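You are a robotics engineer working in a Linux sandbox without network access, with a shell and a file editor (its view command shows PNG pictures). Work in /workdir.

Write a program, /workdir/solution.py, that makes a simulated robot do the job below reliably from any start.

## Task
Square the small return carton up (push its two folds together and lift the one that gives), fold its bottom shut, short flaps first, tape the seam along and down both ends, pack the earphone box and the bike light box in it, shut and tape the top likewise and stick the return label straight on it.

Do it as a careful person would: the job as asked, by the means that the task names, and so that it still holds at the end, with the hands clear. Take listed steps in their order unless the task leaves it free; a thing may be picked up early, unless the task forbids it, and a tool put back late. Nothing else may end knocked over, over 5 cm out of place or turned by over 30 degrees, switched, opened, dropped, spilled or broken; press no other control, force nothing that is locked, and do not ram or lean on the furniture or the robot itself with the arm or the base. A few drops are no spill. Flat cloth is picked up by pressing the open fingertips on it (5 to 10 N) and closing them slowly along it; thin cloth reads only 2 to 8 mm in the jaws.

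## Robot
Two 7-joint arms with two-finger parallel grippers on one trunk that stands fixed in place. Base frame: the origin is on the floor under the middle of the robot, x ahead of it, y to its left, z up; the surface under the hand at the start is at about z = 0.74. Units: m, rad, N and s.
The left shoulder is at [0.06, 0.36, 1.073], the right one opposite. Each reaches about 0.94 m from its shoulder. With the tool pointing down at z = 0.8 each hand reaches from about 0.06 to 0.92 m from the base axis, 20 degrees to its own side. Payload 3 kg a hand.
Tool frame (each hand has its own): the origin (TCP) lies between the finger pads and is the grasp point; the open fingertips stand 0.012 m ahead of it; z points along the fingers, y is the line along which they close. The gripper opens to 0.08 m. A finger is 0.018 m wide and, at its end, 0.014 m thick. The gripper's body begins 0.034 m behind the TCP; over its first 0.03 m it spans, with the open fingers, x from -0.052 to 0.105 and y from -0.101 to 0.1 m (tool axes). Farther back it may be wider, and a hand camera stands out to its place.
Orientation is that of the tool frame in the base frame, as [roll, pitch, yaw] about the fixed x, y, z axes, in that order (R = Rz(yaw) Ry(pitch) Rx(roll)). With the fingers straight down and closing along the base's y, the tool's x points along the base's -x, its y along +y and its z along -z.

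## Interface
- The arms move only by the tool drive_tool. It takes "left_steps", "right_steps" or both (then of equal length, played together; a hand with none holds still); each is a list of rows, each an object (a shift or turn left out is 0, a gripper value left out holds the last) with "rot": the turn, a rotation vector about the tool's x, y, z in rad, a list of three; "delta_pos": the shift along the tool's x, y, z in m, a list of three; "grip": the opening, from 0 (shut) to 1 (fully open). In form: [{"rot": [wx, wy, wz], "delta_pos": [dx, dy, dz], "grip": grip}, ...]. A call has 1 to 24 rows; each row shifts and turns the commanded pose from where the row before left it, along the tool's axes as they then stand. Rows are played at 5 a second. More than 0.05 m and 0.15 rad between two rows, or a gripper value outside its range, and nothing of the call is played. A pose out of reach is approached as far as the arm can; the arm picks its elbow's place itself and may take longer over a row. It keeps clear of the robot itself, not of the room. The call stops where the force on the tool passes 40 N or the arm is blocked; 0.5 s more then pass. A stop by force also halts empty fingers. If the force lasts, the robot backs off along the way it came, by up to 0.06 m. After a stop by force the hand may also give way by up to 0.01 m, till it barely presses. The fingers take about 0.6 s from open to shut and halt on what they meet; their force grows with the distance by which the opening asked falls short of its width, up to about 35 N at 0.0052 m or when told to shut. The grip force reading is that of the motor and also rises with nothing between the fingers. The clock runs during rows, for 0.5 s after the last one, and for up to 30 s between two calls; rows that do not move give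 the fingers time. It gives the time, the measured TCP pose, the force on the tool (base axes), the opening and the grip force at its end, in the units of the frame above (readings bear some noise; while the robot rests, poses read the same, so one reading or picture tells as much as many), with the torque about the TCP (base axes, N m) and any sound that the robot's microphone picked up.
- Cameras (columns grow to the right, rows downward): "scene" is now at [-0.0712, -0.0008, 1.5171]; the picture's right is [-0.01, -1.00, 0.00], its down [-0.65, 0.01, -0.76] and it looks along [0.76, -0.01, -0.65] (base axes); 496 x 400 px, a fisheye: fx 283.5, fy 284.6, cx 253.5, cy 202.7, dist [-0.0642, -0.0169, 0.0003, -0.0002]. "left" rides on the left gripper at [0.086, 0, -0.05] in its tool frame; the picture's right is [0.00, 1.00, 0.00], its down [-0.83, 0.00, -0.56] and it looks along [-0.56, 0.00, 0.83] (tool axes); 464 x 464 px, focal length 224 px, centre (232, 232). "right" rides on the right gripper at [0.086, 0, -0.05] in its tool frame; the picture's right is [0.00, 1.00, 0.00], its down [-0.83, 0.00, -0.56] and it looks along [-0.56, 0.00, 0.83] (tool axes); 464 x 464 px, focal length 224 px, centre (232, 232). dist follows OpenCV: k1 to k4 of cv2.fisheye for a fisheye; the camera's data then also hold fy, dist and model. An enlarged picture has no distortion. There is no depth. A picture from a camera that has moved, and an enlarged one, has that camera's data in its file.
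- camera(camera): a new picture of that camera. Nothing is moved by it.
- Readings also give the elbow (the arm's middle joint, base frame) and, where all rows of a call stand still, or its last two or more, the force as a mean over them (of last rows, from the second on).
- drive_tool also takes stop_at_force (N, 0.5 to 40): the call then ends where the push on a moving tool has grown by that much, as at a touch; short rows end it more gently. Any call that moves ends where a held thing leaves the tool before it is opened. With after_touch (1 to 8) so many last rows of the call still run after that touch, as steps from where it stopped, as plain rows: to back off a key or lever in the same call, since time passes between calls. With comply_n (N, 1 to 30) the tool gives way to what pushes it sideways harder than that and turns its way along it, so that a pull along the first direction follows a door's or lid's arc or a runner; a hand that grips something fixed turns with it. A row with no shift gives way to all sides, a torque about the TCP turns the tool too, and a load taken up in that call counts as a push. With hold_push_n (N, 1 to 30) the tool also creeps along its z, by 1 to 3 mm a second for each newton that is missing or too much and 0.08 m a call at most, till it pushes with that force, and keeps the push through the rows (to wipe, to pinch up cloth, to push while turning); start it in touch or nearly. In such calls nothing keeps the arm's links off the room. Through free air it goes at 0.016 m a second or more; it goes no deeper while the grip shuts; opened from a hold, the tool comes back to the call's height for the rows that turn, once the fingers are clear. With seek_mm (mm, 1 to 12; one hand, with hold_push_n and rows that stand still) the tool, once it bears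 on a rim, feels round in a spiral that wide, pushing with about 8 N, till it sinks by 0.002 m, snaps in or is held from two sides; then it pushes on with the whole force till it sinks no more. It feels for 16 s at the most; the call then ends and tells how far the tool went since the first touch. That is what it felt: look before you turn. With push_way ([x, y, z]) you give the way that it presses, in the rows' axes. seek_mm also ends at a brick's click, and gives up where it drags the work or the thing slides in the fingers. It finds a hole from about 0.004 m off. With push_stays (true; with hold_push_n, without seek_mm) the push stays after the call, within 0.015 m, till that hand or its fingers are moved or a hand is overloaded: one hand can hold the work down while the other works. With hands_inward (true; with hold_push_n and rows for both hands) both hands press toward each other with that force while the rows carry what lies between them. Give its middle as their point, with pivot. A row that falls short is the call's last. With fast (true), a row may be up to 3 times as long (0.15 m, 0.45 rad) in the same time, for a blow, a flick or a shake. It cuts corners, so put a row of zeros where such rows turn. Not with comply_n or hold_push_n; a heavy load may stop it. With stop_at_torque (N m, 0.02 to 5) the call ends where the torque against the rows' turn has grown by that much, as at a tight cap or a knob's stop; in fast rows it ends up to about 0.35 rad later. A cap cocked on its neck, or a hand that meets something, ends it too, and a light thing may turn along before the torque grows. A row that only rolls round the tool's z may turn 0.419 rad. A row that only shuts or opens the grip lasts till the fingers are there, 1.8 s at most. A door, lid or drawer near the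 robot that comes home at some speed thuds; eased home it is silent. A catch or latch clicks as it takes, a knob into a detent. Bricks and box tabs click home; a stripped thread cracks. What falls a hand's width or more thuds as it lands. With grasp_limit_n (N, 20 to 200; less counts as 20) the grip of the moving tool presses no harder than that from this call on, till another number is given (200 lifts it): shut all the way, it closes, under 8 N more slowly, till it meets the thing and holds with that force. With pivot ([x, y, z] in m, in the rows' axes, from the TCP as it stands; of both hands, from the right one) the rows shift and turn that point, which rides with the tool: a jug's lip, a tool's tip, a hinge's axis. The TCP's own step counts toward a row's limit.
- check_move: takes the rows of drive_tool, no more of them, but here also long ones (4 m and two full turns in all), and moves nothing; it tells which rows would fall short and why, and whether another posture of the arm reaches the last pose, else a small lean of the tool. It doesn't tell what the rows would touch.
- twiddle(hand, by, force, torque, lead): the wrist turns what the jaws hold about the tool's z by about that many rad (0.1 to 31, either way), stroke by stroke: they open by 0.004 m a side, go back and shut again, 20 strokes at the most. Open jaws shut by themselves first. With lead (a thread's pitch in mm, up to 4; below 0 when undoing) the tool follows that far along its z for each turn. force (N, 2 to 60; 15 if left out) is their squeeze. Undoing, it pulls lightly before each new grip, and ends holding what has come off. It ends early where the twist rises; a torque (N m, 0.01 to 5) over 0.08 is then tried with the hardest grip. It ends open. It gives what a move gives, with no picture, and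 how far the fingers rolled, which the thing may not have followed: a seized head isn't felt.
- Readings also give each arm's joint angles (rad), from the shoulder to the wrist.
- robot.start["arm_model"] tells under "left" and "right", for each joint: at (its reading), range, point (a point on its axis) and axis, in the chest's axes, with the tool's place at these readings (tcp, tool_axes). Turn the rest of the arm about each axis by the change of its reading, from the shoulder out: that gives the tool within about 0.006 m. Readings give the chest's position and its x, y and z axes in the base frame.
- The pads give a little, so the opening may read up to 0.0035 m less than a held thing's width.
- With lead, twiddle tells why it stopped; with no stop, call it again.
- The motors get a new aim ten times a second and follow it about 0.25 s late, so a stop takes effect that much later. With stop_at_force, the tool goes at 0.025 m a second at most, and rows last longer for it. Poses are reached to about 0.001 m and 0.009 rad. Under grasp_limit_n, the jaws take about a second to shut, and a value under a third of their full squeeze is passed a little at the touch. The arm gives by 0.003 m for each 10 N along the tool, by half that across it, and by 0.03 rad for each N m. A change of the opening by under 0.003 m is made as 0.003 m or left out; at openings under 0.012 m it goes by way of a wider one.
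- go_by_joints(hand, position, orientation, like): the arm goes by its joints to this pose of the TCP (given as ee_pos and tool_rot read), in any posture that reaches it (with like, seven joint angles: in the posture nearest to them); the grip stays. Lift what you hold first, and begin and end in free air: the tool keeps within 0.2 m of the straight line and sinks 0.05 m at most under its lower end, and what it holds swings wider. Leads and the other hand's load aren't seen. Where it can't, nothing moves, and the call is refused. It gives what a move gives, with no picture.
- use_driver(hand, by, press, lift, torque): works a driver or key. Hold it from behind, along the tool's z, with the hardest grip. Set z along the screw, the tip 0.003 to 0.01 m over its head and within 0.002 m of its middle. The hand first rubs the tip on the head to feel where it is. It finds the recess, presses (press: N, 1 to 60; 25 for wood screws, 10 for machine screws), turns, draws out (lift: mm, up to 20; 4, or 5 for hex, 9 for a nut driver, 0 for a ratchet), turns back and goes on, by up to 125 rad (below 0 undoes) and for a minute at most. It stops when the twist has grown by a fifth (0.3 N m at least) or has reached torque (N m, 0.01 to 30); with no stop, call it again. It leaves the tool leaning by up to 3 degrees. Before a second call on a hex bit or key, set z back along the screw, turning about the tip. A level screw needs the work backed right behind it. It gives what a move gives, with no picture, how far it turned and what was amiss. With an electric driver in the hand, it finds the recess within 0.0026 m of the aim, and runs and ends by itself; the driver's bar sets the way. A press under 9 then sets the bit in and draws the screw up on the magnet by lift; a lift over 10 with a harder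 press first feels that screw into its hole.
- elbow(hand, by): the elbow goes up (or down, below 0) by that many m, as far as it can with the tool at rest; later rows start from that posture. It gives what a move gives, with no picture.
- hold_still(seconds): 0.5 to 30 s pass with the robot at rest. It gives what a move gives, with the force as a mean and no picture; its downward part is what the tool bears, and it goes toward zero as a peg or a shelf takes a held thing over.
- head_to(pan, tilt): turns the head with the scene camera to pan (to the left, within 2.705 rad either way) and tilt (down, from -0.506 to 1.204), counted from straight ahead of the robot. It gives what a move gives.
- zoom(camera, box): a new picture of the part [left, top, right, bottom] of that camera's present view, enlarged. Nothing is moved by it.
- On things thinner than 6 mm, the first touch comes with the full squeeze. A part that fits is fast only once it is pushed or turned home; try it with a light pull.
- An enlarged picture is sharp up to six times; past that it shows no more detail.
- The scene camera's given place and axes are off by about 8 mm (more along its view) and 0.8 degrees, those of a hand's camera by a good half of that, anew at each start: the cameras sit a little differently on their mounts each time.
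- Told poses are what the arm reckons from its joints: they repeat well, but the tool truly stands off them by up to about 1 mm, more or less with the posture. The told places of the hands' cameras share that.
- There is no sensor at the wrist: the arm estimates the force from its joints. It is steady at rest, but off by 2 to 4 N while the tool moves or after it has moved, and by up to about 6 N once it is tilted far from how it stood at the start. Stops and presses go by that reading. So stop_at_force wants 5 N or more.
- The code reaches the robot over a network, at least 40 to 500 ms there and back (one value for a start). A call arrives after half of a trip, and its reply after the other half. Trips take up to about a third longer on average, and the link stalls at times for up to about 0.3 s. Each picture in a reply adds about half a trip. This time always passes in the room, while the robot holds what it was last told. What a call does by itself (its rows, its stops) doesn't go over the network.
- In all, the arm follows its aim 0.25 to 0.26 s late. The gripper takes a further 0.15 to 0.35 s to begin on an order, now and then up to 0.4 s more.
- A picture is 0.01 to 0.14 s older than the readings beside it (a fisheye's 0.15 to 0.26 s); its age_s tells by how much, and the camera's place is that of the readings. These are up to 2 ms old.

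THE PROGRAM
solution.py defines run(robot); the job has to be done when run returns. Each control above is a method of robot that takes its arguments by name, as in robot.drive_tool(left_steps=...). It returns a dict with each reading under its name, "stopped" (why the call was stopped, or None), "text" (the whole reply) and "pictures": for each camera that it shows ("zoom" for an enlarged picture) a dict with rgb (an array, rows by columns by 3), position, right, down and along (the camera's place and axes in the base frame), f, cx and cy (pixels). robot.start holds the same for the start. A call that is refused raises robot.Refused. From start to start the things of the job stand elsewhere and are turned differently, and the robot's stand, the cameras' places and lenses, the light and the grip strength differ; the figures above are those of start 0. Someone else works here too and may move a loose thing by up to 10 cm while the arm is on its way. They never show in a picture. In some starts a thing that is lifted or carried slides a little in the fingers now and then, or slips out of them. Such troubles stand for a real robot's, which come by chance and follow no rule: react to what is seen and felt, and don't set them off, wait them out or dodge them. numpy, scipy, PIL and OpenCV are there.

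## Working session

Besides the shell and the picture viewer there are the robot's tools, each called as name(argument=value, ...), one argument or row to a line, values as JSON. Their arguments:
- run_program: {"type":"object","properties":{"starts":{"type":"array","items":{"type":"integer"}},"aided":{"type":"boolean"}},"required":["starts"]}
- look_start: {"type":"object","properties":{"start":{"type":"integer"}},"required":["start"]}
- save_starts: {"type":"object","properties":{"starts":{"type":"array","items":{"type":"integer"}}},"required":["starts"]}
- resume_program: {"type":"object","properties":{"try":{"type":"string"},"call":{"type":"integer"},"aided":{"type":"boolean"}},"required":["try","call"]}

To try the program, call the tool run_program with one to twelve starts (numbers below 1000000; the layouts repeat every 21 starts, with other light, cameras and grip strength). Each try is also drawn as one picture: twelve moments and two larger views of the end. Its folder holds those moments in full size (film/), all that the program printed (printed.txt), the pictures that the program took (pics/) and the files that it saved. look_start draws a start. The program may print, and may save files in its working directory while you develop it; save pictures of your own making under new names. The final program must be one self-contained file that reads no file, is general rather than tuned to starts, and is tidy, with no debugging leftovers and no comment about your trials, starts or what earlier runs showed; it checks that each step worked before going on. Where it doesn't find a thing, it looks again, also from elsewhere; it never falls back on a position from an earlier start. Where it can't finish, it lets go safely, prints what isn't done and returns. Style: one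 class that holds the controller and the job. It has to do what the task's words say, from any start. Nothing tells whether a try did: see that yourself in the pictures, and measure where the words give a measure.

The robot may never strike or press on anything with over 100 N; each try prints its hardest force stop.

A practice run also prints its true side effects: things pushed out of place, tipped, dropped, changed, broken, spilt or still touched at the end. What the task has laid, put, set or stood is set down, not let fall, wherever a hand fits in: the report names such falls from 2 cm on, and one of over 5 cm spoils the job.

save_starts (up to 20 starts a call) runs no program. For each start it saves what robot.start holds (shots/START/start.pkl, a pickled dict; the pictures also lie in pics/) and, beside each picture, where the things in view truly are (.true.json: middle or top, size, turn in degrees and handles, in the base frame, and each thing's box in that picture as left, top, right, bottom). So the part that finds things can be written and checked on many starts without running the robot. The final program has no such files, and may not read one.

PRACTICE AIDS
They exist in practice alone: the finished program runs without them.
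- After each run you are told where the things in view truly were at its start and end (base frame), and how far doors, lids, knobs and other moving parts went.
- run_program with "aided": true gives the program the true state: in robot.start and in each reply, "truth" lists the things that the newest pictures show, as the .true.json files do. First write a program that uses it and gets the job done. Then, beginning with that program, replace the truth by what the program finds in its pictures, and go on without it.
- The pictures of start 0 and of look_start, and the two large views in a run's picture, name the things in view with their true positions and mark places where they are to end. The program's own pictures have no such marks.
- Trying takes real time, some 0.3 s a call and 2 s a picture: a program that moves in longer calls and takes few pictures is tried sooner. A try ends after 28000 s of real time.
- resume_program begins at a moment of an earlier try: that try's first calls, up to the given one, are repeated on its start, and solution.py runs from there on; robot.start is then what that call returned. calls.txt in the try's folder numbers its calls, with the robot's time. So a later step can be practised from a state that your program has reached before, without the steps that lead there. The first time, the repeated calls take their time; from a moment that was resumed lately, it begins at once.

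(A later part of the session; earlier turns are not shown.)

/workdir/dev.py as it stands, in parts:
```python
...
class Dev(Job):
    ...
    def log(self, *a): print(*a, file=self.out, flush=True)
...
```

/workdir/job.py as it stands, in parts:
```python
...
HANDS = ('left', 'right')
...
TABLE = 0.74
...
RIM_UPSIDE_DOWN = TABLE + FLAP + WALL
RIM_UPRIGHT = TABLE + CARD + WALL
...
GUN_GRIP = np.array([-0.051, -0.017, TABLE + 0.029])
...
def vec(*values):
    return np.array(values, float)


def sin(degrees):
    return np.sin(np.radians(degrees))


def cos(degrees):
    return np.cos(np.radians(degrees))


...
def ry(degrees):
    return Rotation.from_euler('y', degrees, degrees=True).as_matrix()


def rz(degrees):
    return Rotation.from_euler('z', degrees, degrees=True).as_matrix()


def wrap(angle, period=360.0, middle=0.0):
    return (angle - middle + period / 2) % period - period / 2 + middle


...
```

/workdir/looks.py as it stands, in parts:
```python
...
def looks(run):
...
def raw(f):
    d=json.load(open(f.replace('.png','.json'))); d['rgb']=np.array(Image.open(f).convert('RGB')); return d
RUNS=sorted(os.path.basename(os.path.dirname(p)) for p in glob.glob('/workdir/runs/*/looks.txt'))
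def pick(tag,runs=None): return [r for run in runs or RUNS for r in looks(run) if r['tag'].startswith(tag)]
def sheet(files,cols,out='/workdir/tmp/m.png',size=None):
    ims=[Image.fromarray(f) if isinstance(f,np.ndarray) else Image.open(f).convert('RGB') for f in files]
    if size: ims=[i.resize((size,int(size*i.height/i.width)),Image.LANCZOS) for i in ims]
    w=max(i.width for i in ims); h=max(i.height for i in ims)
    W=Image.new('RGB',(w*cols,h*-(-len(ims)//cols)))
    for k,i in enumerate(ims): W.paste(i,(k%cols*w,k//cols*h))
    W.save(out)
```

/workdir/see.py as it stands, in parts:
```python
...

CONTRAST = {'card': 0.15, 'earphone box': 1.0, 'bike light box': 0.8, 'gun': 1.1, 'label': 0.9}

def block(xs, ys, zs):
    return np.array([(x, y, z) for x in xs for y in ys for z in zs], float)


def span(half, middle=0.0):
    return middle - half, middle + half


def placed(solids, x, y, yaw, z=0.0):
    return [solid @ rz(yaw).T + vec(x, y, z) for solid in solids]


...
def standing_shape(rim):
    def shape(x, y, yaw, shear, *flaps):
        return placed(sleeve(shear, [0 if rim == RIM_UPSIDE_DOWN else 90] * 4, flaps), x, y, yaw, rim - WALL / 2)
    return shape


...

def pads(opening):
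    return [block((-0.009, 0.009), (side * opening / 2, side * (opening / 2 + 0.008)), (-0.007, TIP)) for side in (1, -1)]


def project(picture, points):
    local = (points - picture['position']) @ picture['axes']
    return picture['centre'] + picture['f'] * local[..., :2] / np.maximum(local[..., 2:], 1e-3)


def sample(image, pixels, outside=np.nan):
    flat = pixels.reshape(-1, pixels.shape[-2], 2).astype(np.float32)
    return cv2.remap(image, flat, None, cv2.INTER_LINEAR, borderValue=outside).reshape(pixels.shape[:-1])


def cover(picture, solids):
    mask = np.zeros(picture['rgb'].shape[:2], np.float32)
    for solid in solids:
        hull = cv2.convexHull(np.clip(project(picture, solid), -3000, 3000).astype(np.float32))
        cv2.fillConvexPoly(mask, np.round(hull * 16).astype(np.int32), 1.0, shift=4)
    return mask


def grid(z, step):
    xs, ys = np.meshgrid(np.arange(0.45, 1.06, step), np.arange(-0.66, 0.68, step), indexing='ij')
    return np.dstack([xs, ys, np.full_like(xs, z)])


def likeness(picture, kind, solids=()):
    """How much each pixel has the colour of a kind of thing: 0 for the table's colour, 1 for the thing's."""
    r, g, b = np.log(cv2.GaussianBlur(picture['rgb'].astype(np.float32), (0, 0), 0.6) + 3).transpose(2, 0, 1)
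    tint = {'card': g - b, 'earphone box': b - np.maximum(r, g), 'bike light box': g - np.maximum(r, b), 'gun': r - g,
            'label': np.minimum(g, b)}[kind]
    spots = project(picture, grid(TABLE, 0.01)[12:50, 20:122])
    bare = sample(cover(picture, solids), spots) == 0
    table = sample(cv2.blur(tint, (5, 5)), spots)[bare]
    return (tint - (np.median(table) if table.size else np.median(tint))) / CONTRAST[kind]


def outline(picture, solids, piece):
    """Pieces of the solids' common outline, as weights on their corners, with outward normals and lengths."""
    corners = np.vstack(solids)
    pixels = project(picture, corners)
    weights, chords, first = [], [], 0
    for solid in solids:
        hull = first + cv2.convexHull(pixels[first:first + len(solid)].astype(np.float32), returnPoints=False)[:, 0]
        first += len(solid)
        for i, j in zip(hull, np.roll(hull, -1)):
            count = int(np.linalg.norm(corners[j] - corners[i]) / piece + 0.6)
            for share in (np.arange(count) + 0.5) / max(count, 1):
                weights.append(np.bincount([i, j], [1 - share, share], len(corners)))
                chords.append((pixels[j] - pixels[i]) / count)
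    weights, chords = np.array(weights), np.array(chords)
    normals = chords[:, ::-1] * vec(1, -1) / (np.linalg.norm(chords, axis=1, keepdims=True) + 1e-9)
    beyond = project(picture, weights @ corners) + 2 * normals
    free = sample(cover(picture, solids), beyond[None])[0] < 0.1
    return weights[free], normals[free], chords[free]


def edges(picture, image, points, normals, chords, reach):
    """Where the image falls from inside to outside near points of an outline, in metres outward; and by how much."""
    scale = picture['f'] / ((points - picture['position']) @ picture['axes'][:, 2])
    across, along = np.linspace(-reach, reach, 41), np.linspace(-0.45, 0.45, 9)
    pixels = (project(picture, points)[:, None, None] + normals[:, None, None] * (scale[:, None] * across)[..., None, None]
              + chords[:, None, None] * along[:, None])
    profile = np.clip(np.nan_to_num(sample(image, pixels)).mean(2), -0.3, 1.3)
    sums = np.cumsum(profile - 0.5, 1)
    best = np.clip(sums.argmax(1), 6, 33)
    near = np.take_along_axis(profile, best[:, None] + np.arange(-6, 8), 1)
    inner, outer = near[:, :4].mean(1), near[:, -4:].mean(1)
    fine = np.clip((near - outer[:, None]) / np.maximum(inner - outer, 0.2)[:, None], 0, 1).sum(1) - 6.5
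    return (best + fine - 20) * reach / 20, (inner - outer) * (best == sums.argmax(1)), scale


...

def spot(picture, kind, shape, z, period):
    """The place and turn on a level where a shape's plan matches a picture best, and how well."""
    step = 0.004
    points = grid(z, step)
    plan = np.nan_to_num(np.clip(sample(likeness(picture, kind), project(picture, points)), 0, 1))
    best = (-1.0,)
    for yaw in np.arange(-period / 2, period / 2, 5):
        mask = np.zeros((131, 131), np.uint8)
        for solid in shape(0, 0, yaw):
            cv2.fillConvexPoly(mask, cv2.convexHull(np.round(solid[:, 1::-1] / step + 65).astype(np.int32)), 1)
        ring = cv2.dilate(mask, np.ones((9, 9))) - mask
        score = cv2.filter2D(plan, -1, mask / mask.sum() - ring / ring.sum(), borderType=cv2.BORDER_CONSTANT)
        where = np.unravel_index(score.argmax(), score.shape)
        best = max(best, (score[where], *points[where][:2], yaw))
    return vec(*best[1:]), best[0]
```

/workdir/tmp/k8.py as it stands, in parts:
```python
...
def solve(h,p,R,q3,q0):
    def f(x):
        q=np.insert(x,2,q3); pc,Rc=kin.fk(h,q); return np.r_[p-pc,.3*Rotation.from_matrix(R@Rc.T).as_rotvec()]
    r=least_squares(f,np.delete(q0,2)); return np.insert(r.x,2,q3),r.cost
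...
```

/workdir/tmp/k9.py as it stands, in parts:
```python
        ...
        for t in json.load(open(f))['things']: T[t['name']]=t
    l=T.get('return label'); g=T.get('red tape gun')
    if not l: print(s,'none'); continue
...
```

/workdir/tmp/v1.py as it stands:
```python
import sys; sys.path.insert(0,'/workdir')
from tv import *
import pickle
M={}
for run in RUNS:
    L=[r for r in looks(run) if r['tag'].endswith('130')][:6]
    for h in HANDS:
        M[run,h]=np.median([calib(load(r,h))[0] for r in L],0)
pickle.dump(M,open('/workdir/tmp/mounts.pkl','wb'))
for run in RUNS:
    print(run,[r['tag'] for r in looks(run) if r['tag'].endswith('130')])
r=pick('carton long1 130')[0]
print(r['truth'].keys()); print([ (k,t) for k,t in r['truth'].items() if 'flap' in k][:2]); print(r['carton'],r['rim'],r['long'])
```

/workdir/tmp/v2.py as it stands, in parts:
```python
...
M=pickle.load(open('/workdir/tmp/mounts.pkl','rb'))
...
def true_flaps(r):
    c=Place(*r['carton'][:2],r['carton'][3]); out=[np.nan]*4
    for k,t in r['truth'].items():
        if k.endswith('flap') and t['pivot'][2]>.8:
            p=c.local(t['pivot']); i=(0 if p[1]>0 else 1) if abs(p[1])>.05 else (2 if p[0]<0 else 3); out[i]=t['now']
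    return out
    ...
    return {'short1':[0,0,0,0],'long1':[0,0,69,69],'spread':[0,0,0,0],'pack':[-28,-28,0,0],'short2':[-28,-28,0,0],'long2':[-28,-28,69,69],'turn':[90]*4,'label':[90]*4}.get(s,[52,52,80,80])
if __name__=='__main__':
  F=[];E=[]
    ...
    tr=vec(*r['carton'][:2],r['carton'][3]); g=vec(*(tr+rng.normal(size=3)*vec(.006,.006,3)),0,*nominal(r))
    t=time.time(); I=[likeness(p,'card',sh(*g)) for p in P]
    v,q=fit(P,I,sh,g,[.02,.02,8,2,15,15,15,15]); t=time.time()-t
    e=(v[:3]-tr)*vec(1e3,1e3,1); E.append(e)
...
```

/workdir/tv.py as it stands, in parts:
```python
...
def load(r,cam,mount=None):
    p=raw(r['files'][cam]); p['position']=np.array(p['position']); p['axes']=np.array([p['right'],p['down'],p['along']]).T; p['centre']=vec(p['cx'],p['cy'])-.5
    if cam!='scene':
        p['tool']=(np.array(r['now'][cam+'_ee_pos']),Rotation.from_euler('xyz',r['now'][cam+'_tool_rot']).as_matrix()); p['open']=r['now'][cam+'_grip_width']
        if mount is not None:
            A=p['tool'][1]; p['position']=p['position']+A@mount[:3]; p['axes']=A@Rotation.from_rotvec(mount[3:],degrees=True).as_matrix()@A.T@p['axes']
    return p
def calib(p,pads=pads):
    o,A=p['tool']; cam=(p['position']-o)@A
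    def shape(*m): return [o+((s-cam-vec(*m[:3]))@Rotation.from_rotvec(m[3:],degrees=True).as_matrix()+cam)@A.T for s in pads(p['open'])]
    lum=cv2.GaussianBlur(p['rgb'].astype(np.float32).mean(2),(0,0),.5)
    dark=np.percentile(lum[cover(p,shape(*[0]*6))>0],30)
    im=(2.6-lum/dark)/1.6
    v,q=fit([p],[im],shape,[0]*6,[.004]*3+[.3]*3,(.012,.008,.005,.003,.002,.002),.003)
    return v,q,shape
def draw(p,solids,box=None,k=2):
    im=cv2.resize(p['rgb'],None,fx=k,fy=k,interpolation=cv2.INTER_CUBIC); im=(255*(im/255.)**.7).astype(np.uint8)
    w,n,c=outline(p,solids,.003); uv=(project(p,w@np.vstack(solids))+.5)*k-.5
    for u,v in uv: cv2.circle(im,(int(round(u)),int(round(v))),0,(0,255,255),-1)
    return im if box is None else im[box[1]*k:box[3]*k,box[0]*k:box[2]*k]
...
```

View /workdir/tmp/m.png

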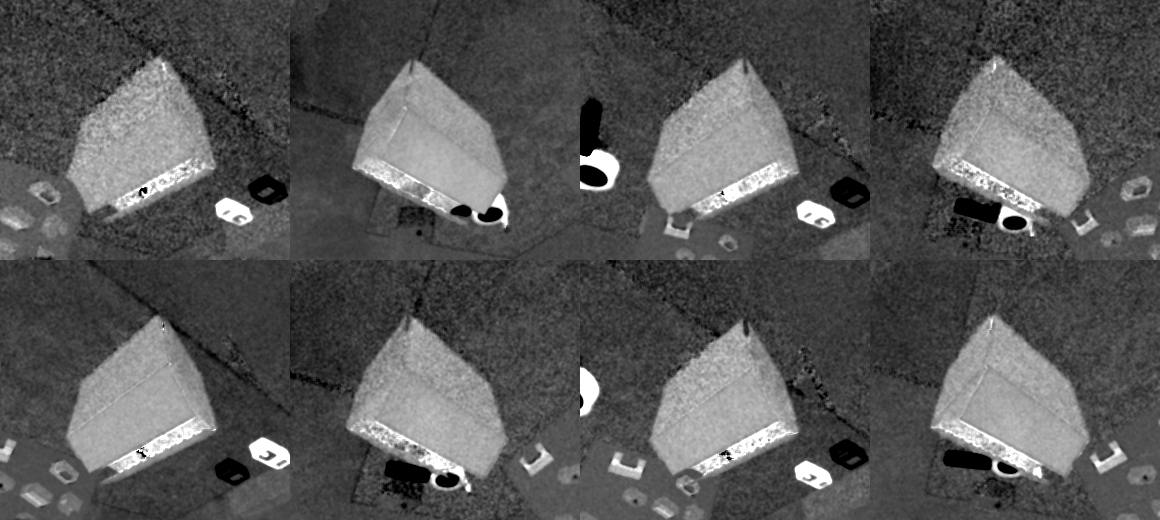

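```bash
cd /workdir && cp see.py tmp/see_old.py && python3 - <<'EOF'
s=open('see.py').read()
a=s.index('def likeness'); b=s.index('def outline')
s=s[:a]+'''def likeness(picture, kind):
    """A function that tells how much a colour is that of a kind of thing: 0 for the table's, 1 for the thing's."""
    def tint(rgb):
        r, g, b = np.moveaxis(np.log(rgb + 2.0), -1, 0)
        return {'card': 2 * g - r - b, 'earphone box': b - np.maximum(r, g), 'bike light box': g - np.maximum(r, b),
                'gun': r - g, 'label': np.minimum(g, b), 'pad': -g}[kind] / CONTRAST[kind]

    table = sample(cv2.blur(picture['rgb'], (5, 5)), project(picture, grid(TABLE, 0.01)[12:50, 20:122]))
    table = table[np.isfinite(table[..., 0])]
    level = np.percentile(tint(table), 35 if kind == 'card' else 50)
    return lambda rgb: np.clip(np.nan_to_num(tint(rgb) - level), -0.3, 1.3)


'''+s[b:]
a=s.index('def edges'); b=s.index('def spot')
s=s[:a]+'''def edges(picture, like, points, normals, chords, reach):
    """Where a thing's colour ends near points of its outline, in pixels outward, and how clearly."""
    step = np.maximum(0.6, reach / 14 * picture['f'] / ((points - picture['position']) @ picture['axes'][:, 2]))
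    pixels = (project(picture, points)[:, None, None] + chords[:, None, None] * np.linspace(-0.45, 0.45, 9)[:, None]
              + normals[:, None, None] * (step[:, None] * np.arange(-20, 21))[..., None, None])
    profile = sample(picture['rgb'], pixels).mean(2)
    whole = np.isfinite(profile).all((1, 2))
    profile[~whole] = 0
    best = 6 + np.cumsum(like(profile) - 0.5, 1)[:, 6:34].argmax(1)
    near = np.take_along_axis(profile, (best[:, None] + np.arange(-5, 7))[..., None], 1)
    inner, outer = near[:, :3].mean(1), near[:, -3:].mean(1)
    way = inner - outer - 0.85 * (inner - outer).mean(1, keepdims=True)
    share = np.einsum('nkc,nc->nk', near - outer[:, None], way) / (((inner - outer) * way).sum(1, keepdims=True) + 1e-6)
    return (best - 25.5 + np.clip(share, 0, 1).sum(1)) * step, like(inner) - like(outer)


def fit(views, guess, spread, reaches=(0.04, 0.03, 0.02, 0.012, 0.008, 0.005, 0.004), piece=0.012):
    """Adjusts values till the shape of each view (picture, likeness, shape) lies on the edges in its picture.
    Also gives the share of the outlines that does."""
    values, spread = np.array(guess, float), np.array(spread, float)
    for reach in reaches:
        found = []
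        for picture, like, shape in views:
            solids = shape(*values)
            weights, normals, chords = outline(picture, solids, piece)
            points = weights @ np.vstack(solids)
            scale = picture['f'] / ((points - picture['position']) @ picture['axes'][:, 2])
            miss, clarity = edges(picture, like, points, normals, chords, reach)
            moves = [project(picture, weights @ np.vstack(shape(*(values + 1e-3 * step)))) - project(picture, points)
                     for step in np.diag(spread)]
            found.append(np.column_stack([miss / scale, clarity, (np.array(moves) * normals).sum(2).T / scale[:, None] / 1e-3]))
        miss, clarity, slope = np.hsplit(np.vstack(found), [1, 2])
        change = np.zeros((len(values), 1))
        for width in (1.0, 0.5, 0.3, 0.2, 0.15):
            weight = np.clip(2 * clarity - 0.5, 0, 1) / ((width * reach) ** 2 + (miss - slope @ change) ** 2)
            change = np.linalg.solve(slope.T @ (weight * slope) + np.eye(len(values)),
                                     slope.T @ (weight * miss) - ((values - guess) / spread)[:, None])
        values += change[:, 0] * spread
    fit.last = (miss - slope @ change)[:, 0], clarity[:, 0]
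    return values, np.mean((clarity > 0.4) & (abs(miss - slope @ change) < 0.6 * reach))


'''+s[b:]
s=s.replace("'card': 0.15,","'card': 0.118, 'pad': 0.8,")
s=s.replace('''def sample(image, pixels, outside=np.nan):
    flat = pixels.reshape(-1, pixels.shape[-2], 2).astype(np.float32)
    return cv2.remap(image, flat, None, cv2.INTER_LINEAR, borderValue=outside).reshape(pixels.shape[:-1])''','''def sample(image, pixels):
    flat = pixels.reshape(-1, pixels.shape[-2], 2).astype(np.float32)
    return cv2.remap(image, flat, None, cv2.INTER_LINEAR, borderValue=[np.nan] * 3).reshape(pixels.shape[:-1] + image.shape[2:])''')
s=s.replace("np.nan_to_num(np.clip(sample(likeness(picture, kind), project(picture, points)), 0, 1))","np.clip(likeness(picture, kind)(sample(cv2.blur(picture['rgb'], (3, 3)), project(picture, points))), 0, 1)")
open('see.py','w').write(s)
s=open('tv.py').read()
s=s.replace("p=raw(r['files'][cam]);","p=raw(r['files'][cam]); p['rgb']=p['rgb'].astype(np.float32);")
a=s.index("    lum=cv2"); b=s.index("    return v,q,shape")
s=s[:a]+'''    dark=np.percentile(p['rgb'].mean(2)[cover(p,shape(*[0]*6))>0],30)
    v,q=fit([(p,lambda c:np.clip((2.6-np.nan_to_num(c).mean(-1)/dark)/1.6,-.3,1.3),shape)],[0]*6,[.004]*3+[.3]*3,(.012,.008,.005,.003,.002,.002),.003)
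'''+s[b:]
s=s.replace("im=(255*(im/255.)**.7)","im=(255*(np.clip(im,0,255)/255.)**.7)")
s=s.replace("if __name__=='__main__':","""def moved(p,solids,m):
    o,A=p['tool']; cam=(p['position']-o)@A
    return [o+(((s-o)@A-cam-vec(*m[:3]))@Rotation.from_rotvec(m[3:],degrees=True).as_matrix()+cam)@A.T for s in solids]
if __name__=='__main__':""")
open('tv.py','w').write(s)
s=open('tmp/v2.py').read()
s=s.replace("I=[likeness(p,'card',sh(*g)) for p in P]","V=[(p,likeness(p,'card'),sh) for p in P]").replace("fit(P,I,sh,g,","fit(V,g,")
s=s.replace("if k.endswith('flap') and t['pivot'][2]>.8:","if k.endswith('flap') and abs(t['pivot'][2]-r['rim'])<.02:")
s=s.replace("%(q,t))","%(q,t),'mad %.2f'%(1e3*np.median(abs(fit.last[0][fit.last[1]>.4]))))")
open('tmp/v2.py','w').write(s)
EOF
python3 tmp/v1.py >/dev/null; python3 tmp/v2.py 45
```

```text
start0 short1 [-0.4 -0.9 -0.9] 3.1 [ 2.8 -1.3  0.4 -1.4] [ 0.  -0.2  0.  -0. ] 0.67 0.2s mad 0.93
start0 long1 [-0.1 -1.3 -0.2] 3.1 [-0.2 -1.5 69.  71.8] [-1.3 -1.2 69.8 71.1] 0.80 0.2s mad 1.27
start0 tape1 [ 0.1 -0.5 -0.8] 2.7 [51.3 53.2 82.7 81.5] [51.  50.5 88.7 88.7] 0.74 0.2s mad 1.19
start0 turn [-0.3 -0.4 -1.1] 2.8 [84.9 89.  90.  82.6] [90.3 90.1 90.  90. ] 0.73 0.2s mad 1.17
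start0 spread [ 0.5 -1.  -0.3] -1.6 [6.2 1.4 1.4 0.7] [ 1.5  0.5 -0.   0. ] 0.83 0.2s mad 0.99
start0 pack [ 0.9 -0.7 -0.4] -1.6 [-29.9 -26.7   0.3   1.4] [-28.3 -28.7  -0.    0. ] 0.67 0.2s mad 0.91
start0 pack [ 0.6 -0.3 -0.4] -1.5 [-28.8 -24.3   0.4   2. ] [-28.3 -28.7  -0.    0. ] 0.68 0.2s mad 0.86
start0 short2 [ 0.6 -0.4 -0.4] -1.8 [-27.3 -25.7   0.2   1.5] [-28.3 -28.7  -0.    0. ] 0.73 0.2s mad 0.90
start0 long2 [ 0.9 -0.7 -0.2] -1.8 [-29.1 -27.5  69.   93.5] [-28.2 -28.6  67.9  70.5] 0.71 0.2s mad 0.93
start0 tape2 [-0.3  0.2 -0.8] -2.1 [54.7 47.7 84.2 86.2] [49.2 49.2 88.6 88.6] 0.69 0.2s mad 1.27
start0 label [ 0.5 -0.7 -0.3] -1.9 [101.4  87.1  90.   85.8] [90.3 90.1 90.  90. ] 0.83 0.2s mad 1.17
start13 short1 [-0.6 -0.8 -0.6] 3.2 [ 0.3 -2.6  3.5 -3. ] [0.  0.2 0.  0. ] 0.60 0.2s mad 1.14
start13 long1 [ 1.1 -1.7  0.4] 0.8 [ 0.5 -0.7 69.  71.1] [ 0.   0.2 66.9 72.6] 0.70 0.2s mad 1.34
start13 tape1 [ 1.8 -0.6 -1.1] 1.2 [49.5 52.3 83.4 98.6] [49.4 48.8 88.3 88.4] 0.67 0.2s mad 1.46
start16 short1 [ 0.3 -0.3 -0.8] 3.9 [ 1.  -4.4  1.2 -2.8] [ 0. -0.  0. -0.] 0.48 0.2s mad 1.04
start16 long1 [ 1.8 -0.7 -0.2] 3.3 [-0.1 -3.5 69.  63.7] [-0.7 -0.9 71.  73.1] 0.67 0.2s mad 1.22
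start16 tape1 [ 0.7 -0.9 -1. ] 3.2 [52.  52.9 81.8 79.5] [52.  51.8 88.7 88.7] 0.63 0.2s mad 1.46
start16 turn [ 0.8 -1.3  0.2] 3.4 [85.1 87.9 90.  78.7] [90.3 90.2 90.  90. ] 0.63 0.2s mad 1.77
start16 spread [ 1.  -2.2  0.5] -1.6 [3.6 1.8 0.6 0.3] [ 1.5  0.5 -0.   0. ] 0.75 0.2s mad 0.96
start16 pack [ 2.  -0.7 -0.2] -1.6 [-30.6 -27.9  -0.3   0.4] [-29.1 -28.8  -0.    0. ] 0.66 0.2s mad 1.23
start16 pack [ 1.  -1.2  0.2] -1.4 [-30.6 -28.2  -0.3   0.3] [-29.1 -28.8  -0.    0. ] 0.67 0.2s mad 1.24
start16 short2 [ 1.  -1.   0.3] -1.3 [-26.7 -28.8  -0.1   0. ] [-29.1 -28.8  -0.    0. ] 0.69 0.2s mad 1.10
start16 long2 [ 1.6 -1.4 -0.1] -1.6 [-29.6 -32.4  69.   88.3] [-29.  -28.7  67.   70.6] 0.68 0.2s mad 1.25
start16 tape2 [ 0.8 -1.  -0.2] -1.5 [55.4 48.3 83.8 83.3] [49.7 49.8 88.6 88.6] 0.66 0.2s mad 1.04
start16 tape2 [ 1.3 -0.5 -0. ] -1.6 [88.5 85.9 83.6 82.9] [90.3 90.1 90.  90. ] 0.71 0.2s mad 1.06
start16 tape2 [ 1.6 -0.8 -0.8] -2.9 [86.8 87.2 86.4 86.3] [90.3 90.1 90.  90. ] 0.82 0.2s mad 1.08
start16 tape2 [ 1.8 -0.6 -0.5] -1.5 [89.  48.3 83.6 83.5] [90.1 90.2 89.9 89.9] 0.68 0.2s mad 1.23
start16 label [ 1.  -1.1 -0.5] -1.4 [88.  85.9 90.  83.2] [90.1 90.  89.8 89.8] 0.74 0.2s mad 1.10
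start16 label [ 1.2 -0.7 -0.3] -1.7 [88.2 85.8 90.  83.1] [90.1 90.  89.8 89.8] 0.72 0.2s mad 1.15
start16 label [ 2.  -0.8 -0.7] -3.3 [85.2 87.6 86.2 86.1] [90.  90.  89.7 89.7] 0.82 0.2s mad 0.96
start16 label [ 1.1 -1.5 -0.4] -1.5 [88.  86.  90.  83.4] [90.  90.  89.7 89.7] 0.73 0.2s mad 1.01
start18 short1 [-0.   0.1 -1. ] 3.1 [ 0.7 -2.4  1.2 -2.3] [ 0.   0.1  0.  -0. ] 0.58 0.2s mad 1.28
start18 long1 [ 0.8 -2.5  0.7] 2.8 [-2.7  0.  69.  51.1] [-1.3 -1.3 70.9 70.5] 0.58 0.2s mad 1.45
start18 tape1 [ 1.2  1.4 -1. ] 2.8 [52.9 52.7 81.8 81.8] [51.5 50.9 88.7 88.7] 0.59 0.2s mad 1.56
start2 short1 [ 0.8 -0.2  0.6] 4.4 [-2.6 -0.3  1.3 -4.8] [ 0.  -0.1  0.   0. ] 0.56 0.2s mad 1.08
start2 long1 [ 0.1 -1.1 -0.4] 3.4 [-3.   0.1 69.  63.7] [-0.7 -1.  69.1 74. ] 0.61 0.2s mad 1.39
start2 tape1 [ 0.4  0.7 -0.5] 3.8 [53.6 51.7 81.3 75.5] [51.5 50.8 88.7 88.7] 0.48 0.2s mad 2.36
start2 turn [-0.3 -0.  -0.2] 3.3 [83.9 82.  90.  80.1] [90.3 90.1 90.  90. ] 0.50 0.2s mad 2.35
start2 spread [ 0.2 -1.2 -0.2] -1.7 [ 1.6  1.9  1.1 -0.4] [ 1.4  0.  -0.   0. ] 0.70 0.2s mad 1.26
start2 pack [ 1.6  1.4 -0. ] -1.2 [-26.4 -28.1   0.    1.5] [-28.5 -28.4  -0.    0. ] 0.59 0.2s mad 1.37
start2 pack [1.4 1.6 0.1] -1.1 [-28.5 -28.3  -0.7   2.9] [-28.5 -28.4  -0.    0. ] 0.56 0.2s mad 1.23
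start2 short2 [0.9 0.8 0.2] -1.1 [-27.  -27.9  -0.1   3.1] [-28.5 -28.4  -0.    0. ] 0.54 0.2s mad 1.13
start2 long2 [1.8 1.  0.3] -1.1 [-26.3 -30.   69.   62.4] [-28.5 -28.3  67.1  69.3] 0.53 0.2s mad 1.65
start2 tape2 [ 0.4  0.6 -1.8] -2.4 [69.  47.6 88.4 84.2] [49.2 48.7 88.6 88.6] 0.50 0.2s mad 2.17
start2 label [ 1.9  1.6 -0.4] -1.1 [90.  82.9 90.  81.8] [90.2 90.  89.8 89.9] 0.56 0.2s mad 1.57
```

```bash
cd /workdir && cat > tmp/v5.py <<'EOF'
import sys; sys.path.insert(0,'/workdir'); sys.path.insert(0,'/workdir/tmp')
from v2 import *
def tshear(r):
    L=[wrap(np.degrees(np.arctan2(t['axis'][1],t['axis'][0]))-r['carton'][3],90) for k,t in r['truth'].items() if k.endswith('flap') and k.split()[0] in('left','right') and t['call']>r['since']-9]
    return -np.mean(L)
T={}
for run in RUNS:
    L=[r for r in looks(run) if r['tag'].startswith('carton') and r['tag'][-1]=='0' and r['tag'].split()[1] in('short1','long1','spread','short2','tape1','turn')]
    L=[r for r in L if np.isfinite(true_flaps(r)).all()]
    if run.endswith(('t4','t6')): L=L[:6]+L[-6:]
    for h in HANDS:
        V=[]
        for r in L:
            p=load(r,h); S=standing_shape(RIM_UPSIDE_DOWN if r['rim']>.9 else RIM_UPRIGHT)(*r['carton'][:2],r['carton'][3],tshear(r),*true_flaps(r))
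            V.append((p,likeness(p,'card'),lambda *m,p=p,S=S: moved(p,S,m)))
        v,q=fit(V,[0]*6,[.005]*3+[.5]*3,(.02,.012,.008,.005,.004,.004)); T[run,h]=v
        k=vec(1e3,1e3,1e3,10,10,10); res=fit.last[0][fit.last[1]>.4]*1e3
        print(run[4:],h,v*k,'pads',M[run,h]*k,'%.2f'%q,'med %.2f mad %.2f'%(np.median(res),np.median(abs(res))))
    print([round(tshear(r),1) for r in L[::2]])
pickle.dump(T,open('/workdir/tmp/mounts_true.pkl','wb'))
EOF
time python3 tmp/v5.py
```

```text
start0 left [-6.4 -1.5 -2.9 -3.3  1.2 -4.4] pads [-7.1  1.4  0.3  1.3 -0.2 -0.7] 0.81 med 0.06 mad 0.87
start0 right [  3.2   2.6 -11.5   2.5  -0.5  -2.5] pads [ 1.1  0.3 -8.7  0.4 -0.9 -0.6] 0.74 med -0.01 mad 1.02
[np.float64(3.1), np.float64(2.4), np.float64(2.4), np.float64(3.1), np.float64(-2.4), np.float64(-2.4)]
start13 left [-1.5 -3.  -8.6 -2.6  5.6 -2.7] pads [-3.6  0.8 -4.4  1.4 -0.3 -0.7] 0.81 med -0.03 mad 0.70
start13 right [ 3.3  1.3 -2.3  2.9 -1.6 -4.5] pads [ 0.8  1.4 -0.3  3.1 -0.2 -1.6] 0.56 med -0.08 mad 0.76
[np.float64(3.1), np.float64(1.1), np.float64(1.8)]
start16 left [-3.3 -8.9 -1.6 -2.3  1.4 -7.9] pads [-6.1 -3.6  1.6  4.1 -0.3 -1.5] 0.69 med 0.04 mad 1.00
start16 right [-2.2  0.9 -5.8 -0.5  2.3 -3.2] pads [-3.5  0.7 -3.1 -0.5 -0.   0.2] 0.85 med 0.01 mad 0.70
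[np.float64(2.4), np.float64(2.4), np.float64(2.5), np.float64(2.4), np.float64(-2.4), np.float64(-2.4)]
start18 left [-6.3 -0.4  4.1 -9.4  0.7  1.7] pads [-8.2  1.4  7.3 -5.5 -0.2  2.1] 0.78 med -0.06 mad 0.83
start18 right [ 5.8 -1.7 -7.3  2.4  3.2  0.9] pads [ 4.5 -3.4 -4.3  0.3  0.1  0.5] 0.58 med 0.02 mad 0.79
[np.float64(2.4), np.float64(2.4), np.float64(2.9)]
start2 left [-2.4 -5.5 -0.8 -6.9 -1.1 -0.3] pads [-3.8 -2.7  1.6 -1.8 -0.4  1.2] 0.83 med 0.03 mad 0.81
start2 right [-1.   2.1 -1.1  0.3  6.8  1.7] pads [-2.1  0.5  1.7 -1.3  0.8  0.6] 0.65 med 0.05 mad 0.84
[np.float64(3.1), np.float64(2.4), np.float64(2.4), np.float64(2.4), np.float64(-2.4), np.float64(-2.4)]
start4 left [ 0.2 -6.7 -7.4 -2.1  2.5 -6. ] pads [-0.9 -3.3 -3.6  2.7 -0.2 -1.3] 0.82 med 0.03 mad 0.79
start4 right [-1.4  4.2 -4.4 -1.4  1.2 -0.7] pads [-2.3  2.5 -1.3 -0.7  0.2  0.3] 0.58 med 0.06 mad 1.02
[np.float64(3.1), np.float64(2.9), np.float64(1.7), np.float64(1.8), np.float64(-1.7), np.float64(-1.7)]
start6 left [-5.  -0.1 -0.1 -0.4  5.7  2.9] pads [-6.5  1.1  5.3 -0.5  0.2  0.2] 0.43 med -0.19 mad 1.23
start6 right [ 1.7  0.1 -4.5  4.3 -2.7  2.4] pads [-0.5 -0.7 -2.3  2.3 -0.6 -1. ] 0.48 med -0.06 mad 1.29
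[np.float64(3.1), np.float64(2.4), np.float64(2.4), np.float64(2.5), np.float64(-2.4), np.float64(-2.4)]
start9 left [-7.  -4.9 -2.  -5.4  3.7 -2. ] pads [-7.  -2.6  1.1 -0.1 -0.   0.3] 0.83 med 0.06 mad 0.80
start9 right [ 1.1 -0.8 -9.2  0.1  1.  -2.1] pads [-0.6 -1.7 -6.3 -0.5 -0.4  0.3] 0.83 med 0.02 mad 0.69
[np.float64(3.1), np.float64(2.4), np.float64(2.4), np.float64(2.4), np.float64(-2.9), np.float64(-2.4)]
real	0m13.280s
user	0m13.187s
sys	0m0.184s
```

```bash
cd /workdir && cat > tmp/v6.py <<'EOF'
import sys; sys.path.insert(0,'/workdir'); sys.path.insert(0,'/workdir/tmp')
from v2 import *
T=pickle.load(open('/workdir/tmp/mounts_true.pkl','rb'))
def pd(opening,a,b,z0,z1,xh,x0): return [block((x0-xh,x0+xh),(s*(opening/2+a),s*(opening/2+b)),(z0,z1)) for s in (1,-1)]
V=[];F=[]
for run in RUNS:
    for h in HANDS:
        for r in [r for r in looks(run) if r['tag'].endswith('130')][:3]:
            p=load(r,h,T[run,h]); o,A=p['tool']
            sh=lambda *v,o=o,A=A,w=p['open']:[o+s@A.T for s in pd(w,*v)]
            dark=np.percentile(p['rgb'].mean(2)[cover(p,sh(0,.008,-.007,.012,.009,0))>0],30)
            V.append((p,lambda c,dark=dark:np.clip((2.6-np.nan_to_num(c).mean(-1)/dark)/1.6,-.3,1.3),sh))
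v,q=fit(V,[0,.008,-.007,.012,.009,0],[.003,.003,.003,1e-5,1e-5,1e-5],(.005,.003,.002,.002,.002),.003); print(v*1e3,q)
v,q=fit(V,[0,.008,-.007,.012,.009,0],[.003,.003,.003,.003,1e-5,1e-5],(.005,.003,.002,.002,.002),.003); print(v*1e3,q)
sheet([draw(V[k][0],V[k][2](*v),(100,290,370,370),4) for k in (0,9,15,44)],1)
EOF
time python3 tmp/v6.py
```

```text
[ 1.7  8.5 -8.9 12.   9.  -0. ] 0.3489583333333333
[-0.7  9.  -8.6  6.1  9.  -0. ] 0.44568452380952384
real	0m3.839s
user	0m3.670s
sys	0m0.367s
```

View /workdir/tmp/m.png

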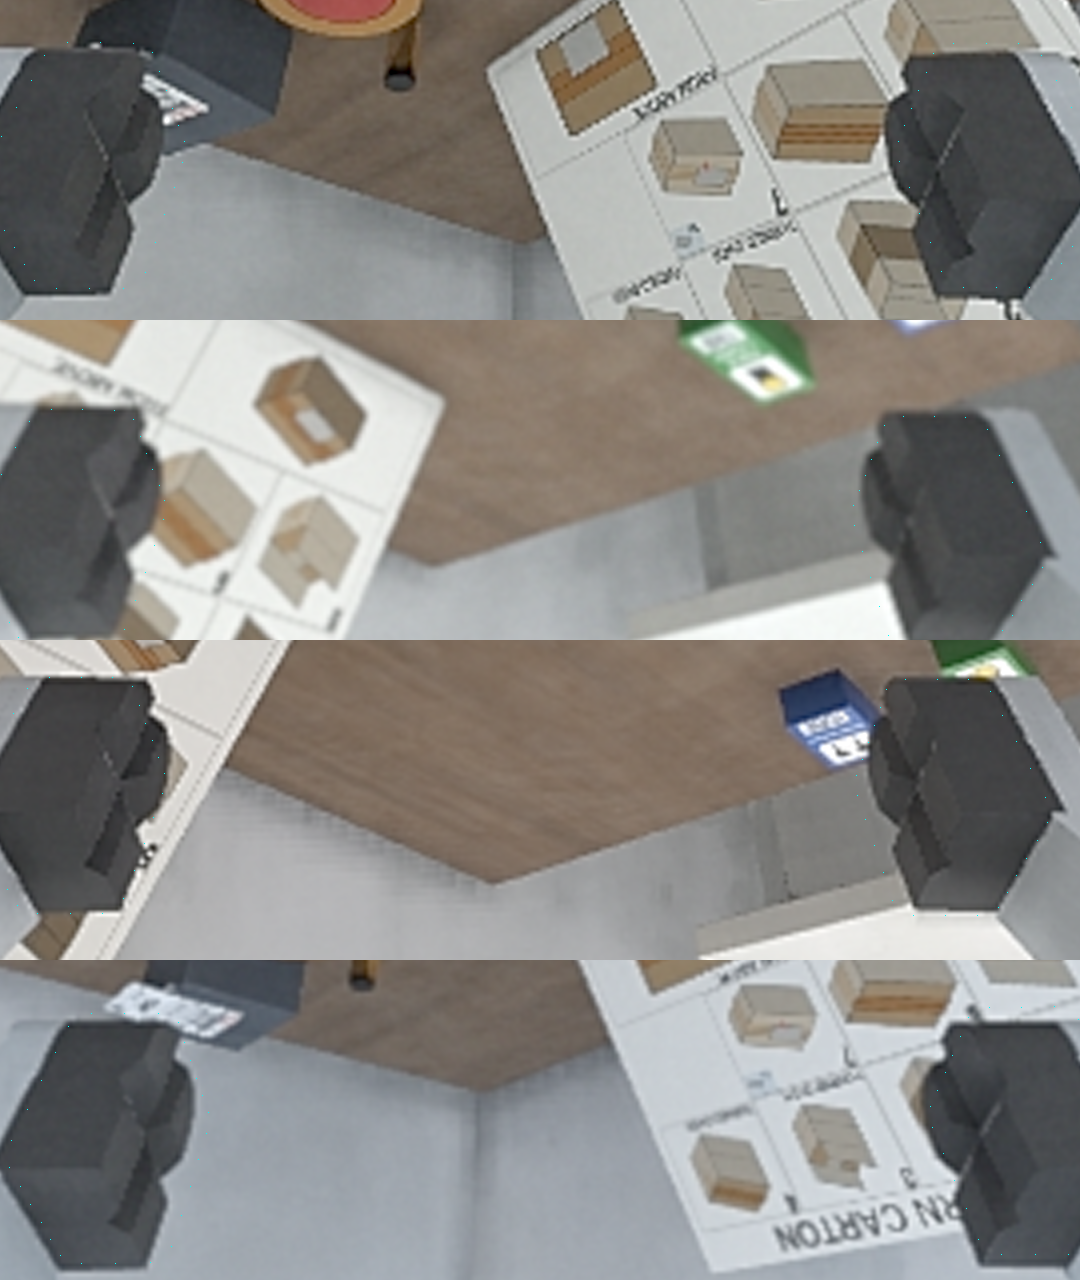

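```bash
cd /workdir && cat > tmp/v7.py <<'EOF'
import sys; sys.path.insert(0,'/workdir'); sys.path.insert(0,'/workdir/tmp')
from v2 import *
T=pickle.load(open('/workdir/tmp/mounts_true.pkl','rb'))
D={(run,h):[load(r,h) for r in looks(run) if r['tag'].endswith('130')][:4] for run in RUNS for h in HANDS}
for a,b,z0,z1,xh in [(0,.008,-.007,.012,.009),(0,.0085,-.009,.009,.009),(0,.008,-.009,.009,.009),(-.0005,.008,-.009,.009,.009),(0,.008,-.0095,.0085,.0087)]:
    pd=lambda o:[block((-xh,xh),(s*(o/2+a),s*(o/2+b)),(z0,z1)) for s in (1,-1)]
    E=[];Q=[]
    for k,P in D.items():
        R=[calib(p,pd) for p in P]; m=np.median([r[0] for r in R],0); Q.append(np.median([r[1] for r in R]))
        # error of the ray's end at the working distance, in the tool frame
        cam=vec(.086,0,-.05); tg=rz(0)@ry(-26)@vec(0,0,.42)
        f=lambda m: m[:3]+Rotation.from_rotvec(m[3:],degrees=True).as_matrix()@tg
        E.append(np.r_[(m-T[k])*vec(1e3,1e3,1e3,10,10,10),(f(m)-f(T[k]))*1e3,(f(np.zeros(6))-f(T[k]))*1e3])
    E=np.array(E); print((a,b,z0,z1,xh),np.mean(Q).round(2),'\n  mean',E.mean(0),'\n  std ',E.std(0))
EOF
time python3 tmp/v7.py
```

```text
(0, 0.008, -0.007, 0.012, 0.009) 0.73 
  mean [-1.5  0.9  3.1  1.7 -2.   1.5 -2.8 -0.7  2.5  0.1 -0.   3.5] 
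  std  [0.7 2.3 0.8 2.9 2.4 2.5 1.5 1.1 0.6 3.6 2.9 4. ]
(0, 0.0085, -0.009, 0.009, 0.009) 0.78 
  mean [-0.9  0.9  0.8  1.7 -2.   1.4 -2.2 -0.7  0.2  0.1 -0.   3.5] 
  std  [0.7 2.2 0.8 3.  2.4 2.5 1.5 1.1 0.6 3.6 2.9 4. ]
(0, 0.008, -0.009, 0.009, 0.009) 0.77 
  mean [-1.5  0.9  1.2  1.7 -2.1  1.4 -2.9 -0.7  0.5  0.1 -0.   3.5] 
  std  [0.7 2.3 0.8 2.9 2.4 2.4 1.5 1.1 0.6 3.6 2.9 4. ]
(-0.0005, 0.008, -0.009, 0.009, 0.009) 0.76 
  mean [-1.7  0.9  1.2  1.7 -2.1  1.5 -3.1 -0.7  0.6  0.1 -0.   3.5] 
  std  [0.7 2.3 0.8 3.  2.3 2.5 1.5 1.1 0.6 3.6 2.9 4. ]
(0, 0.008, -0.0095, 0.0085, 0.0087) 0.78 
  mean [-1.5  0.9  0.7  1.5 -1.8  1.4 -2.7 -0.6  0.1  0.1 -0.   3.5] 
  std  [0.8 2.2 0.8 2.9 2.4 2.4 1.5 1.1 0.6 3.6 2.9 4. ]
real	0m11.809s
user	0m11.566s
sys	0m0.360s
```

```bash
cd /workdir && sed -i 's/(side \* opening \/ 2, side \* (opening \/ 2 + 0.008)), (-0.007, TIP))/(side * opening \/ 2, side * (opening \/ 2 + 0.0085)), (-0.009, 0.009))/' see.py && sed -i 's/\[.004\]\*3+\[.3\]\*3/[.005]*3+[.001]*3/' tv.py && python3 tmp/v1.py > /dev/null && cat > tmp/v8.py <<'EOF'
import sys; sys.path.insert(0,'/workdir'); sys.path.insert(0,'/workdir/tmp')
from v2 import *
F=[]
for run in RUNS:
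    r=looks(run)[0]
    for h in HANDS:
        p=load(r,h); v,q,sh=calib(p); print(run,h,v[:3]*1e3,M[run,h][:3]*1e3,round(q,2))
    F.append(p['rgb'].astype(np.uint8))
sheet(F,4,size=300)
EOF
python3 tmp/v8.py
```

```text
060_start0 left [-6.8  1.7 -2.3] [-6.5  1.4 -2.1] 0.78
060_start0 right [  2.2   0.9 -11.4] [  1.7   0.4 -11.2] 0.65
060_start13 left [-3.5  0.8 -6.7] [-3.1  0.8 -6.8] 0.75
060_start13 right [ 1.1  1.5 -2.6] [ 1.4  1.4 -2.5] 0.8
060_start16 left [-5.8 -3.8 -0.7] [-5.6 -3.7 -0.6] 0.8
060_start16 right [-3.2  0.6 -5.5] [-2.8  0.7 -5.5] 0.68
060_start18 left [-7.9  1.4  5.4] [-7.6  1.4  5.4] 0.8
060_start18 right [ 5.5 -3.4 -6.9] [ 5.2 -3.5 -6.7] 0.67
060_start2 left [-2.8 -2.2 -0.4] [-3.2 -2.7 -0.7] 0.82
060_start2 right [-1.8  0.6 -0.3] [-1.5  0.5 -0.3] 0.75
060_start4 left [-0.2 -2.5 -6.2] [-0.2 -3.4 -5.9] 0.83
060_start4 right [-1.9  3.1 -4. ] [-1.7  2.6 -3.6] 0.82
060_start6 left [-7.3  1.3  3.1] [-5.9  1.1  3.1] 0.83
060_start6 right [ 0.3 -1.2 -4.6] [ 0.1 -0.8 -4.8] 0.7
060_start9 left [-6.4 -2.4 -1.1] [-6.3 -2.6 -1.2] 0.82
060_start9 right [-0.  -2.  -9.1] [ 0.  -1.7 -8.8] 0.67
```

View /workdir/tmp/m.png

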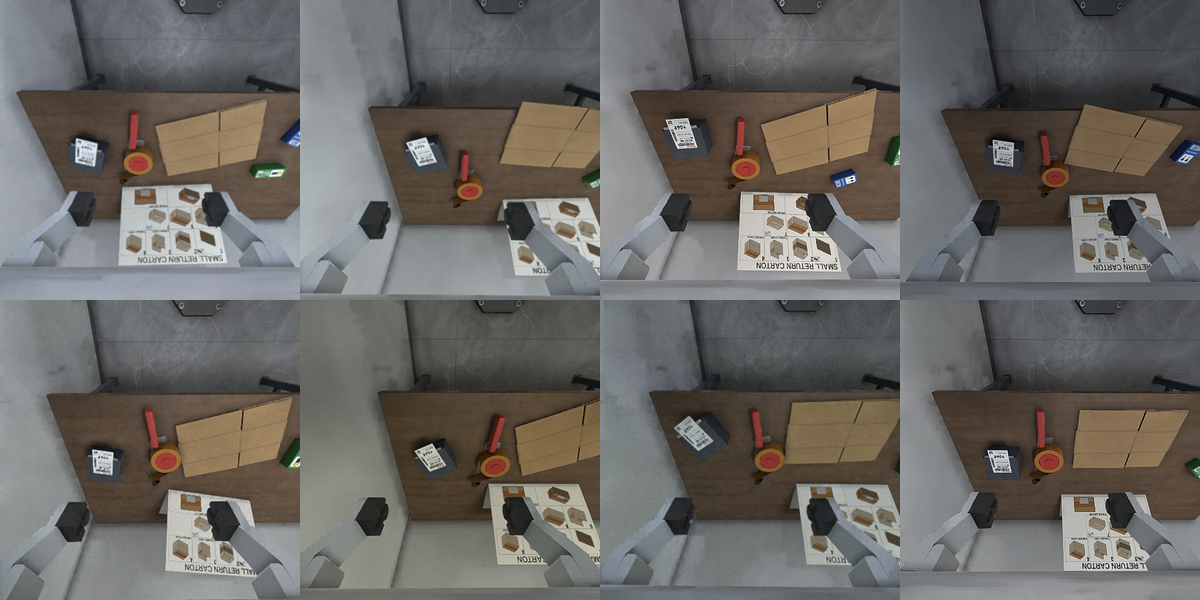

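```bash
cd /workdir && python3 -c "
from looks import *
F=[]
for t in ('gun high','gun low','gun gripped','over'): F+=[pick(t,['060_start0'])[0]['files']['right']]
for t in ('gun gripped','over'): F+=[pick(t,['060_start9'])[-1]['files']['right']]
for t in ('box ear','boxnear bike','entering'): F+=[pick(t,['060_start0'])[0]['files']['left']]
for t in ('label high','before label','label peeled'): F+=[pick(t,['060_start0'])[0]['files']['right']]
sheet(F,4,size=340)
"
```

```text
(no output)
```

View /workdir/tmp/m.png

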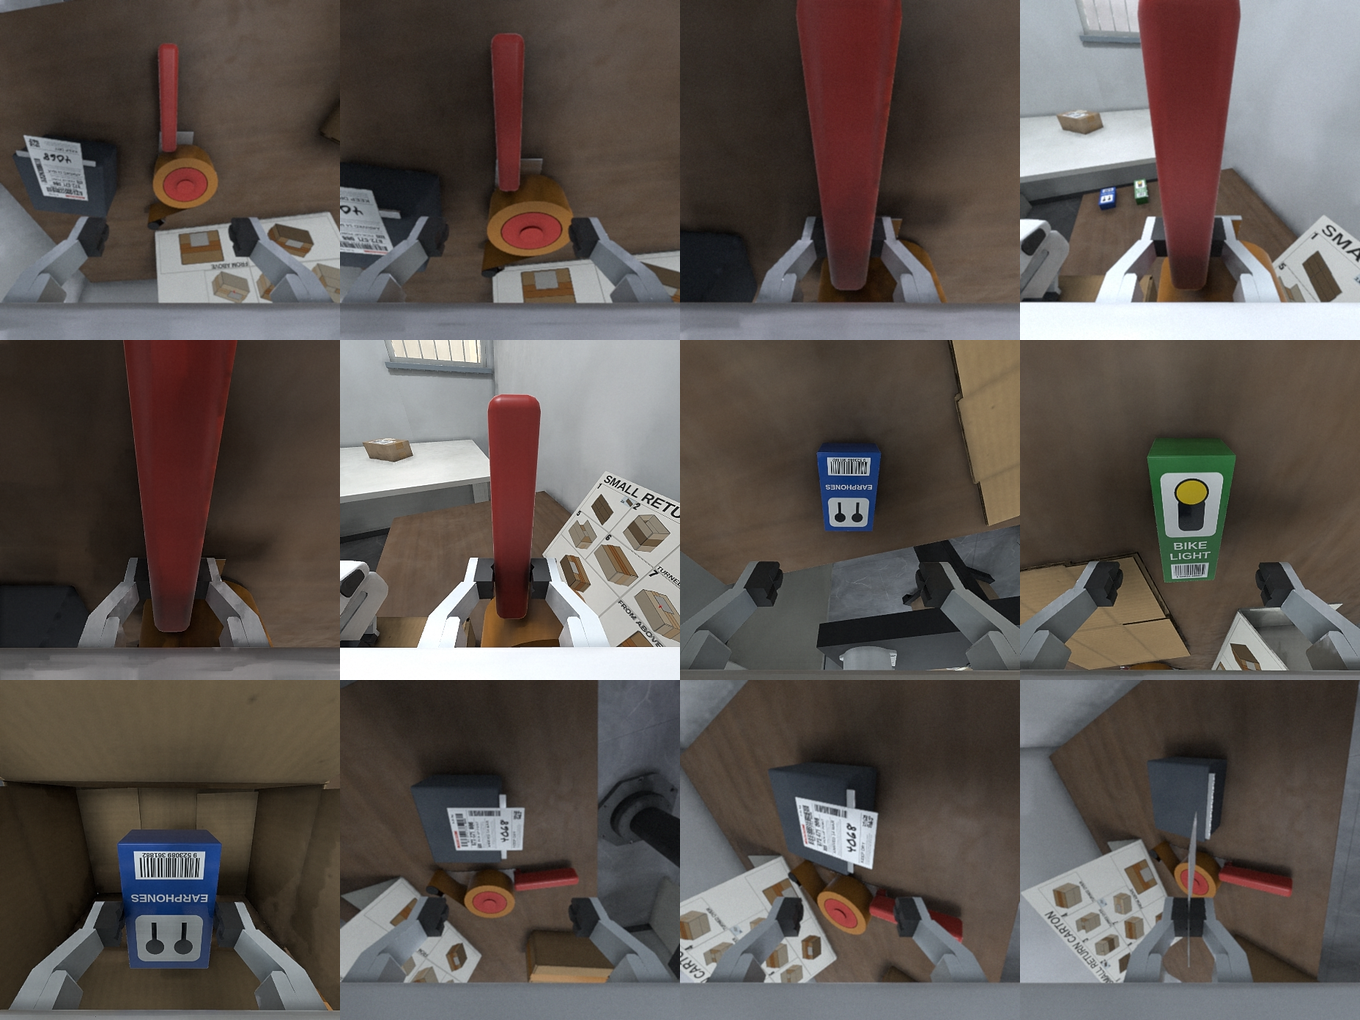

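```bash
cd /workdir && python3 - <<'EOF'
s=open('see.py').read()
s=s.replace("'gun': r - g,","'gun': r - g - np.maximum(g - b, 0),")
s=s.replace("def pads(opening):",'''def gun_shape(x, y, yaw):
    hub = [(0.0335 + 0.034 * cos(a), 0.0125 + 0.034 * sin(a), TABLE + 0.058) for a in range(0, 360, 20)]
    return placed([HANDLE + GUN_GRIP, np.array(hub)], x, y, yaw)
HANDLE = block((-0.105, 0.0145), span(0.011), span(0.015))


def pads(opening):''')
open('see.py','w').write(s)
EOF
cat > tmp/v9.py <<'EOF'
import sys; sys.path.insert(0,'/workdir'); sys.path.insert(0,'/workdir/tmp')
from v2 import *
def gs(x,y,yaw,a0,a1,w,z0,z1,hx,hy,hr,hz,yy):
    return placed([block((a0,a1),span(w,yy),(z0,z1))+GUN_GRIP,np.array([(hx+hr*cos(a),hy+hr*sin(a),TABLE+hz) for a in range(0,360,20)])],x,y,yaw)
V=[]
for run in RUNS:
    L=looks(run); g=L[0]['truth']['red tape gun']; tr=(*g['centre'][:2],g['yaw'])
    for r in [L[0]]+pick('gun high',[run])[:1]+pick('gun low',[run])[:1]:
        p=load(r,'right',M[run,'right']); V.append((p,likeness(p,'gun'),lambda *v,tr=tr:gs(*tr,*v)))
v,q=fit(V,[-.105,.0145,.011,-.015,.015,.0335,.0125,.034,.058,0],[.005]*10,(.012,.008,.005,.003,.003,.003),.008); print(v*1e3,q)
sheet([draw(V[k][0],V[k][2](*v),(150,30,340,370),2) for k in (1,2,4,20)],4)
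EOF
python3 tmp/v9.py
```

```text
[-100.4   26.7   10.2  -10.2   20.3   36.8    8.9   36.6   57.7   -0.4] 0.8364130434782608
```

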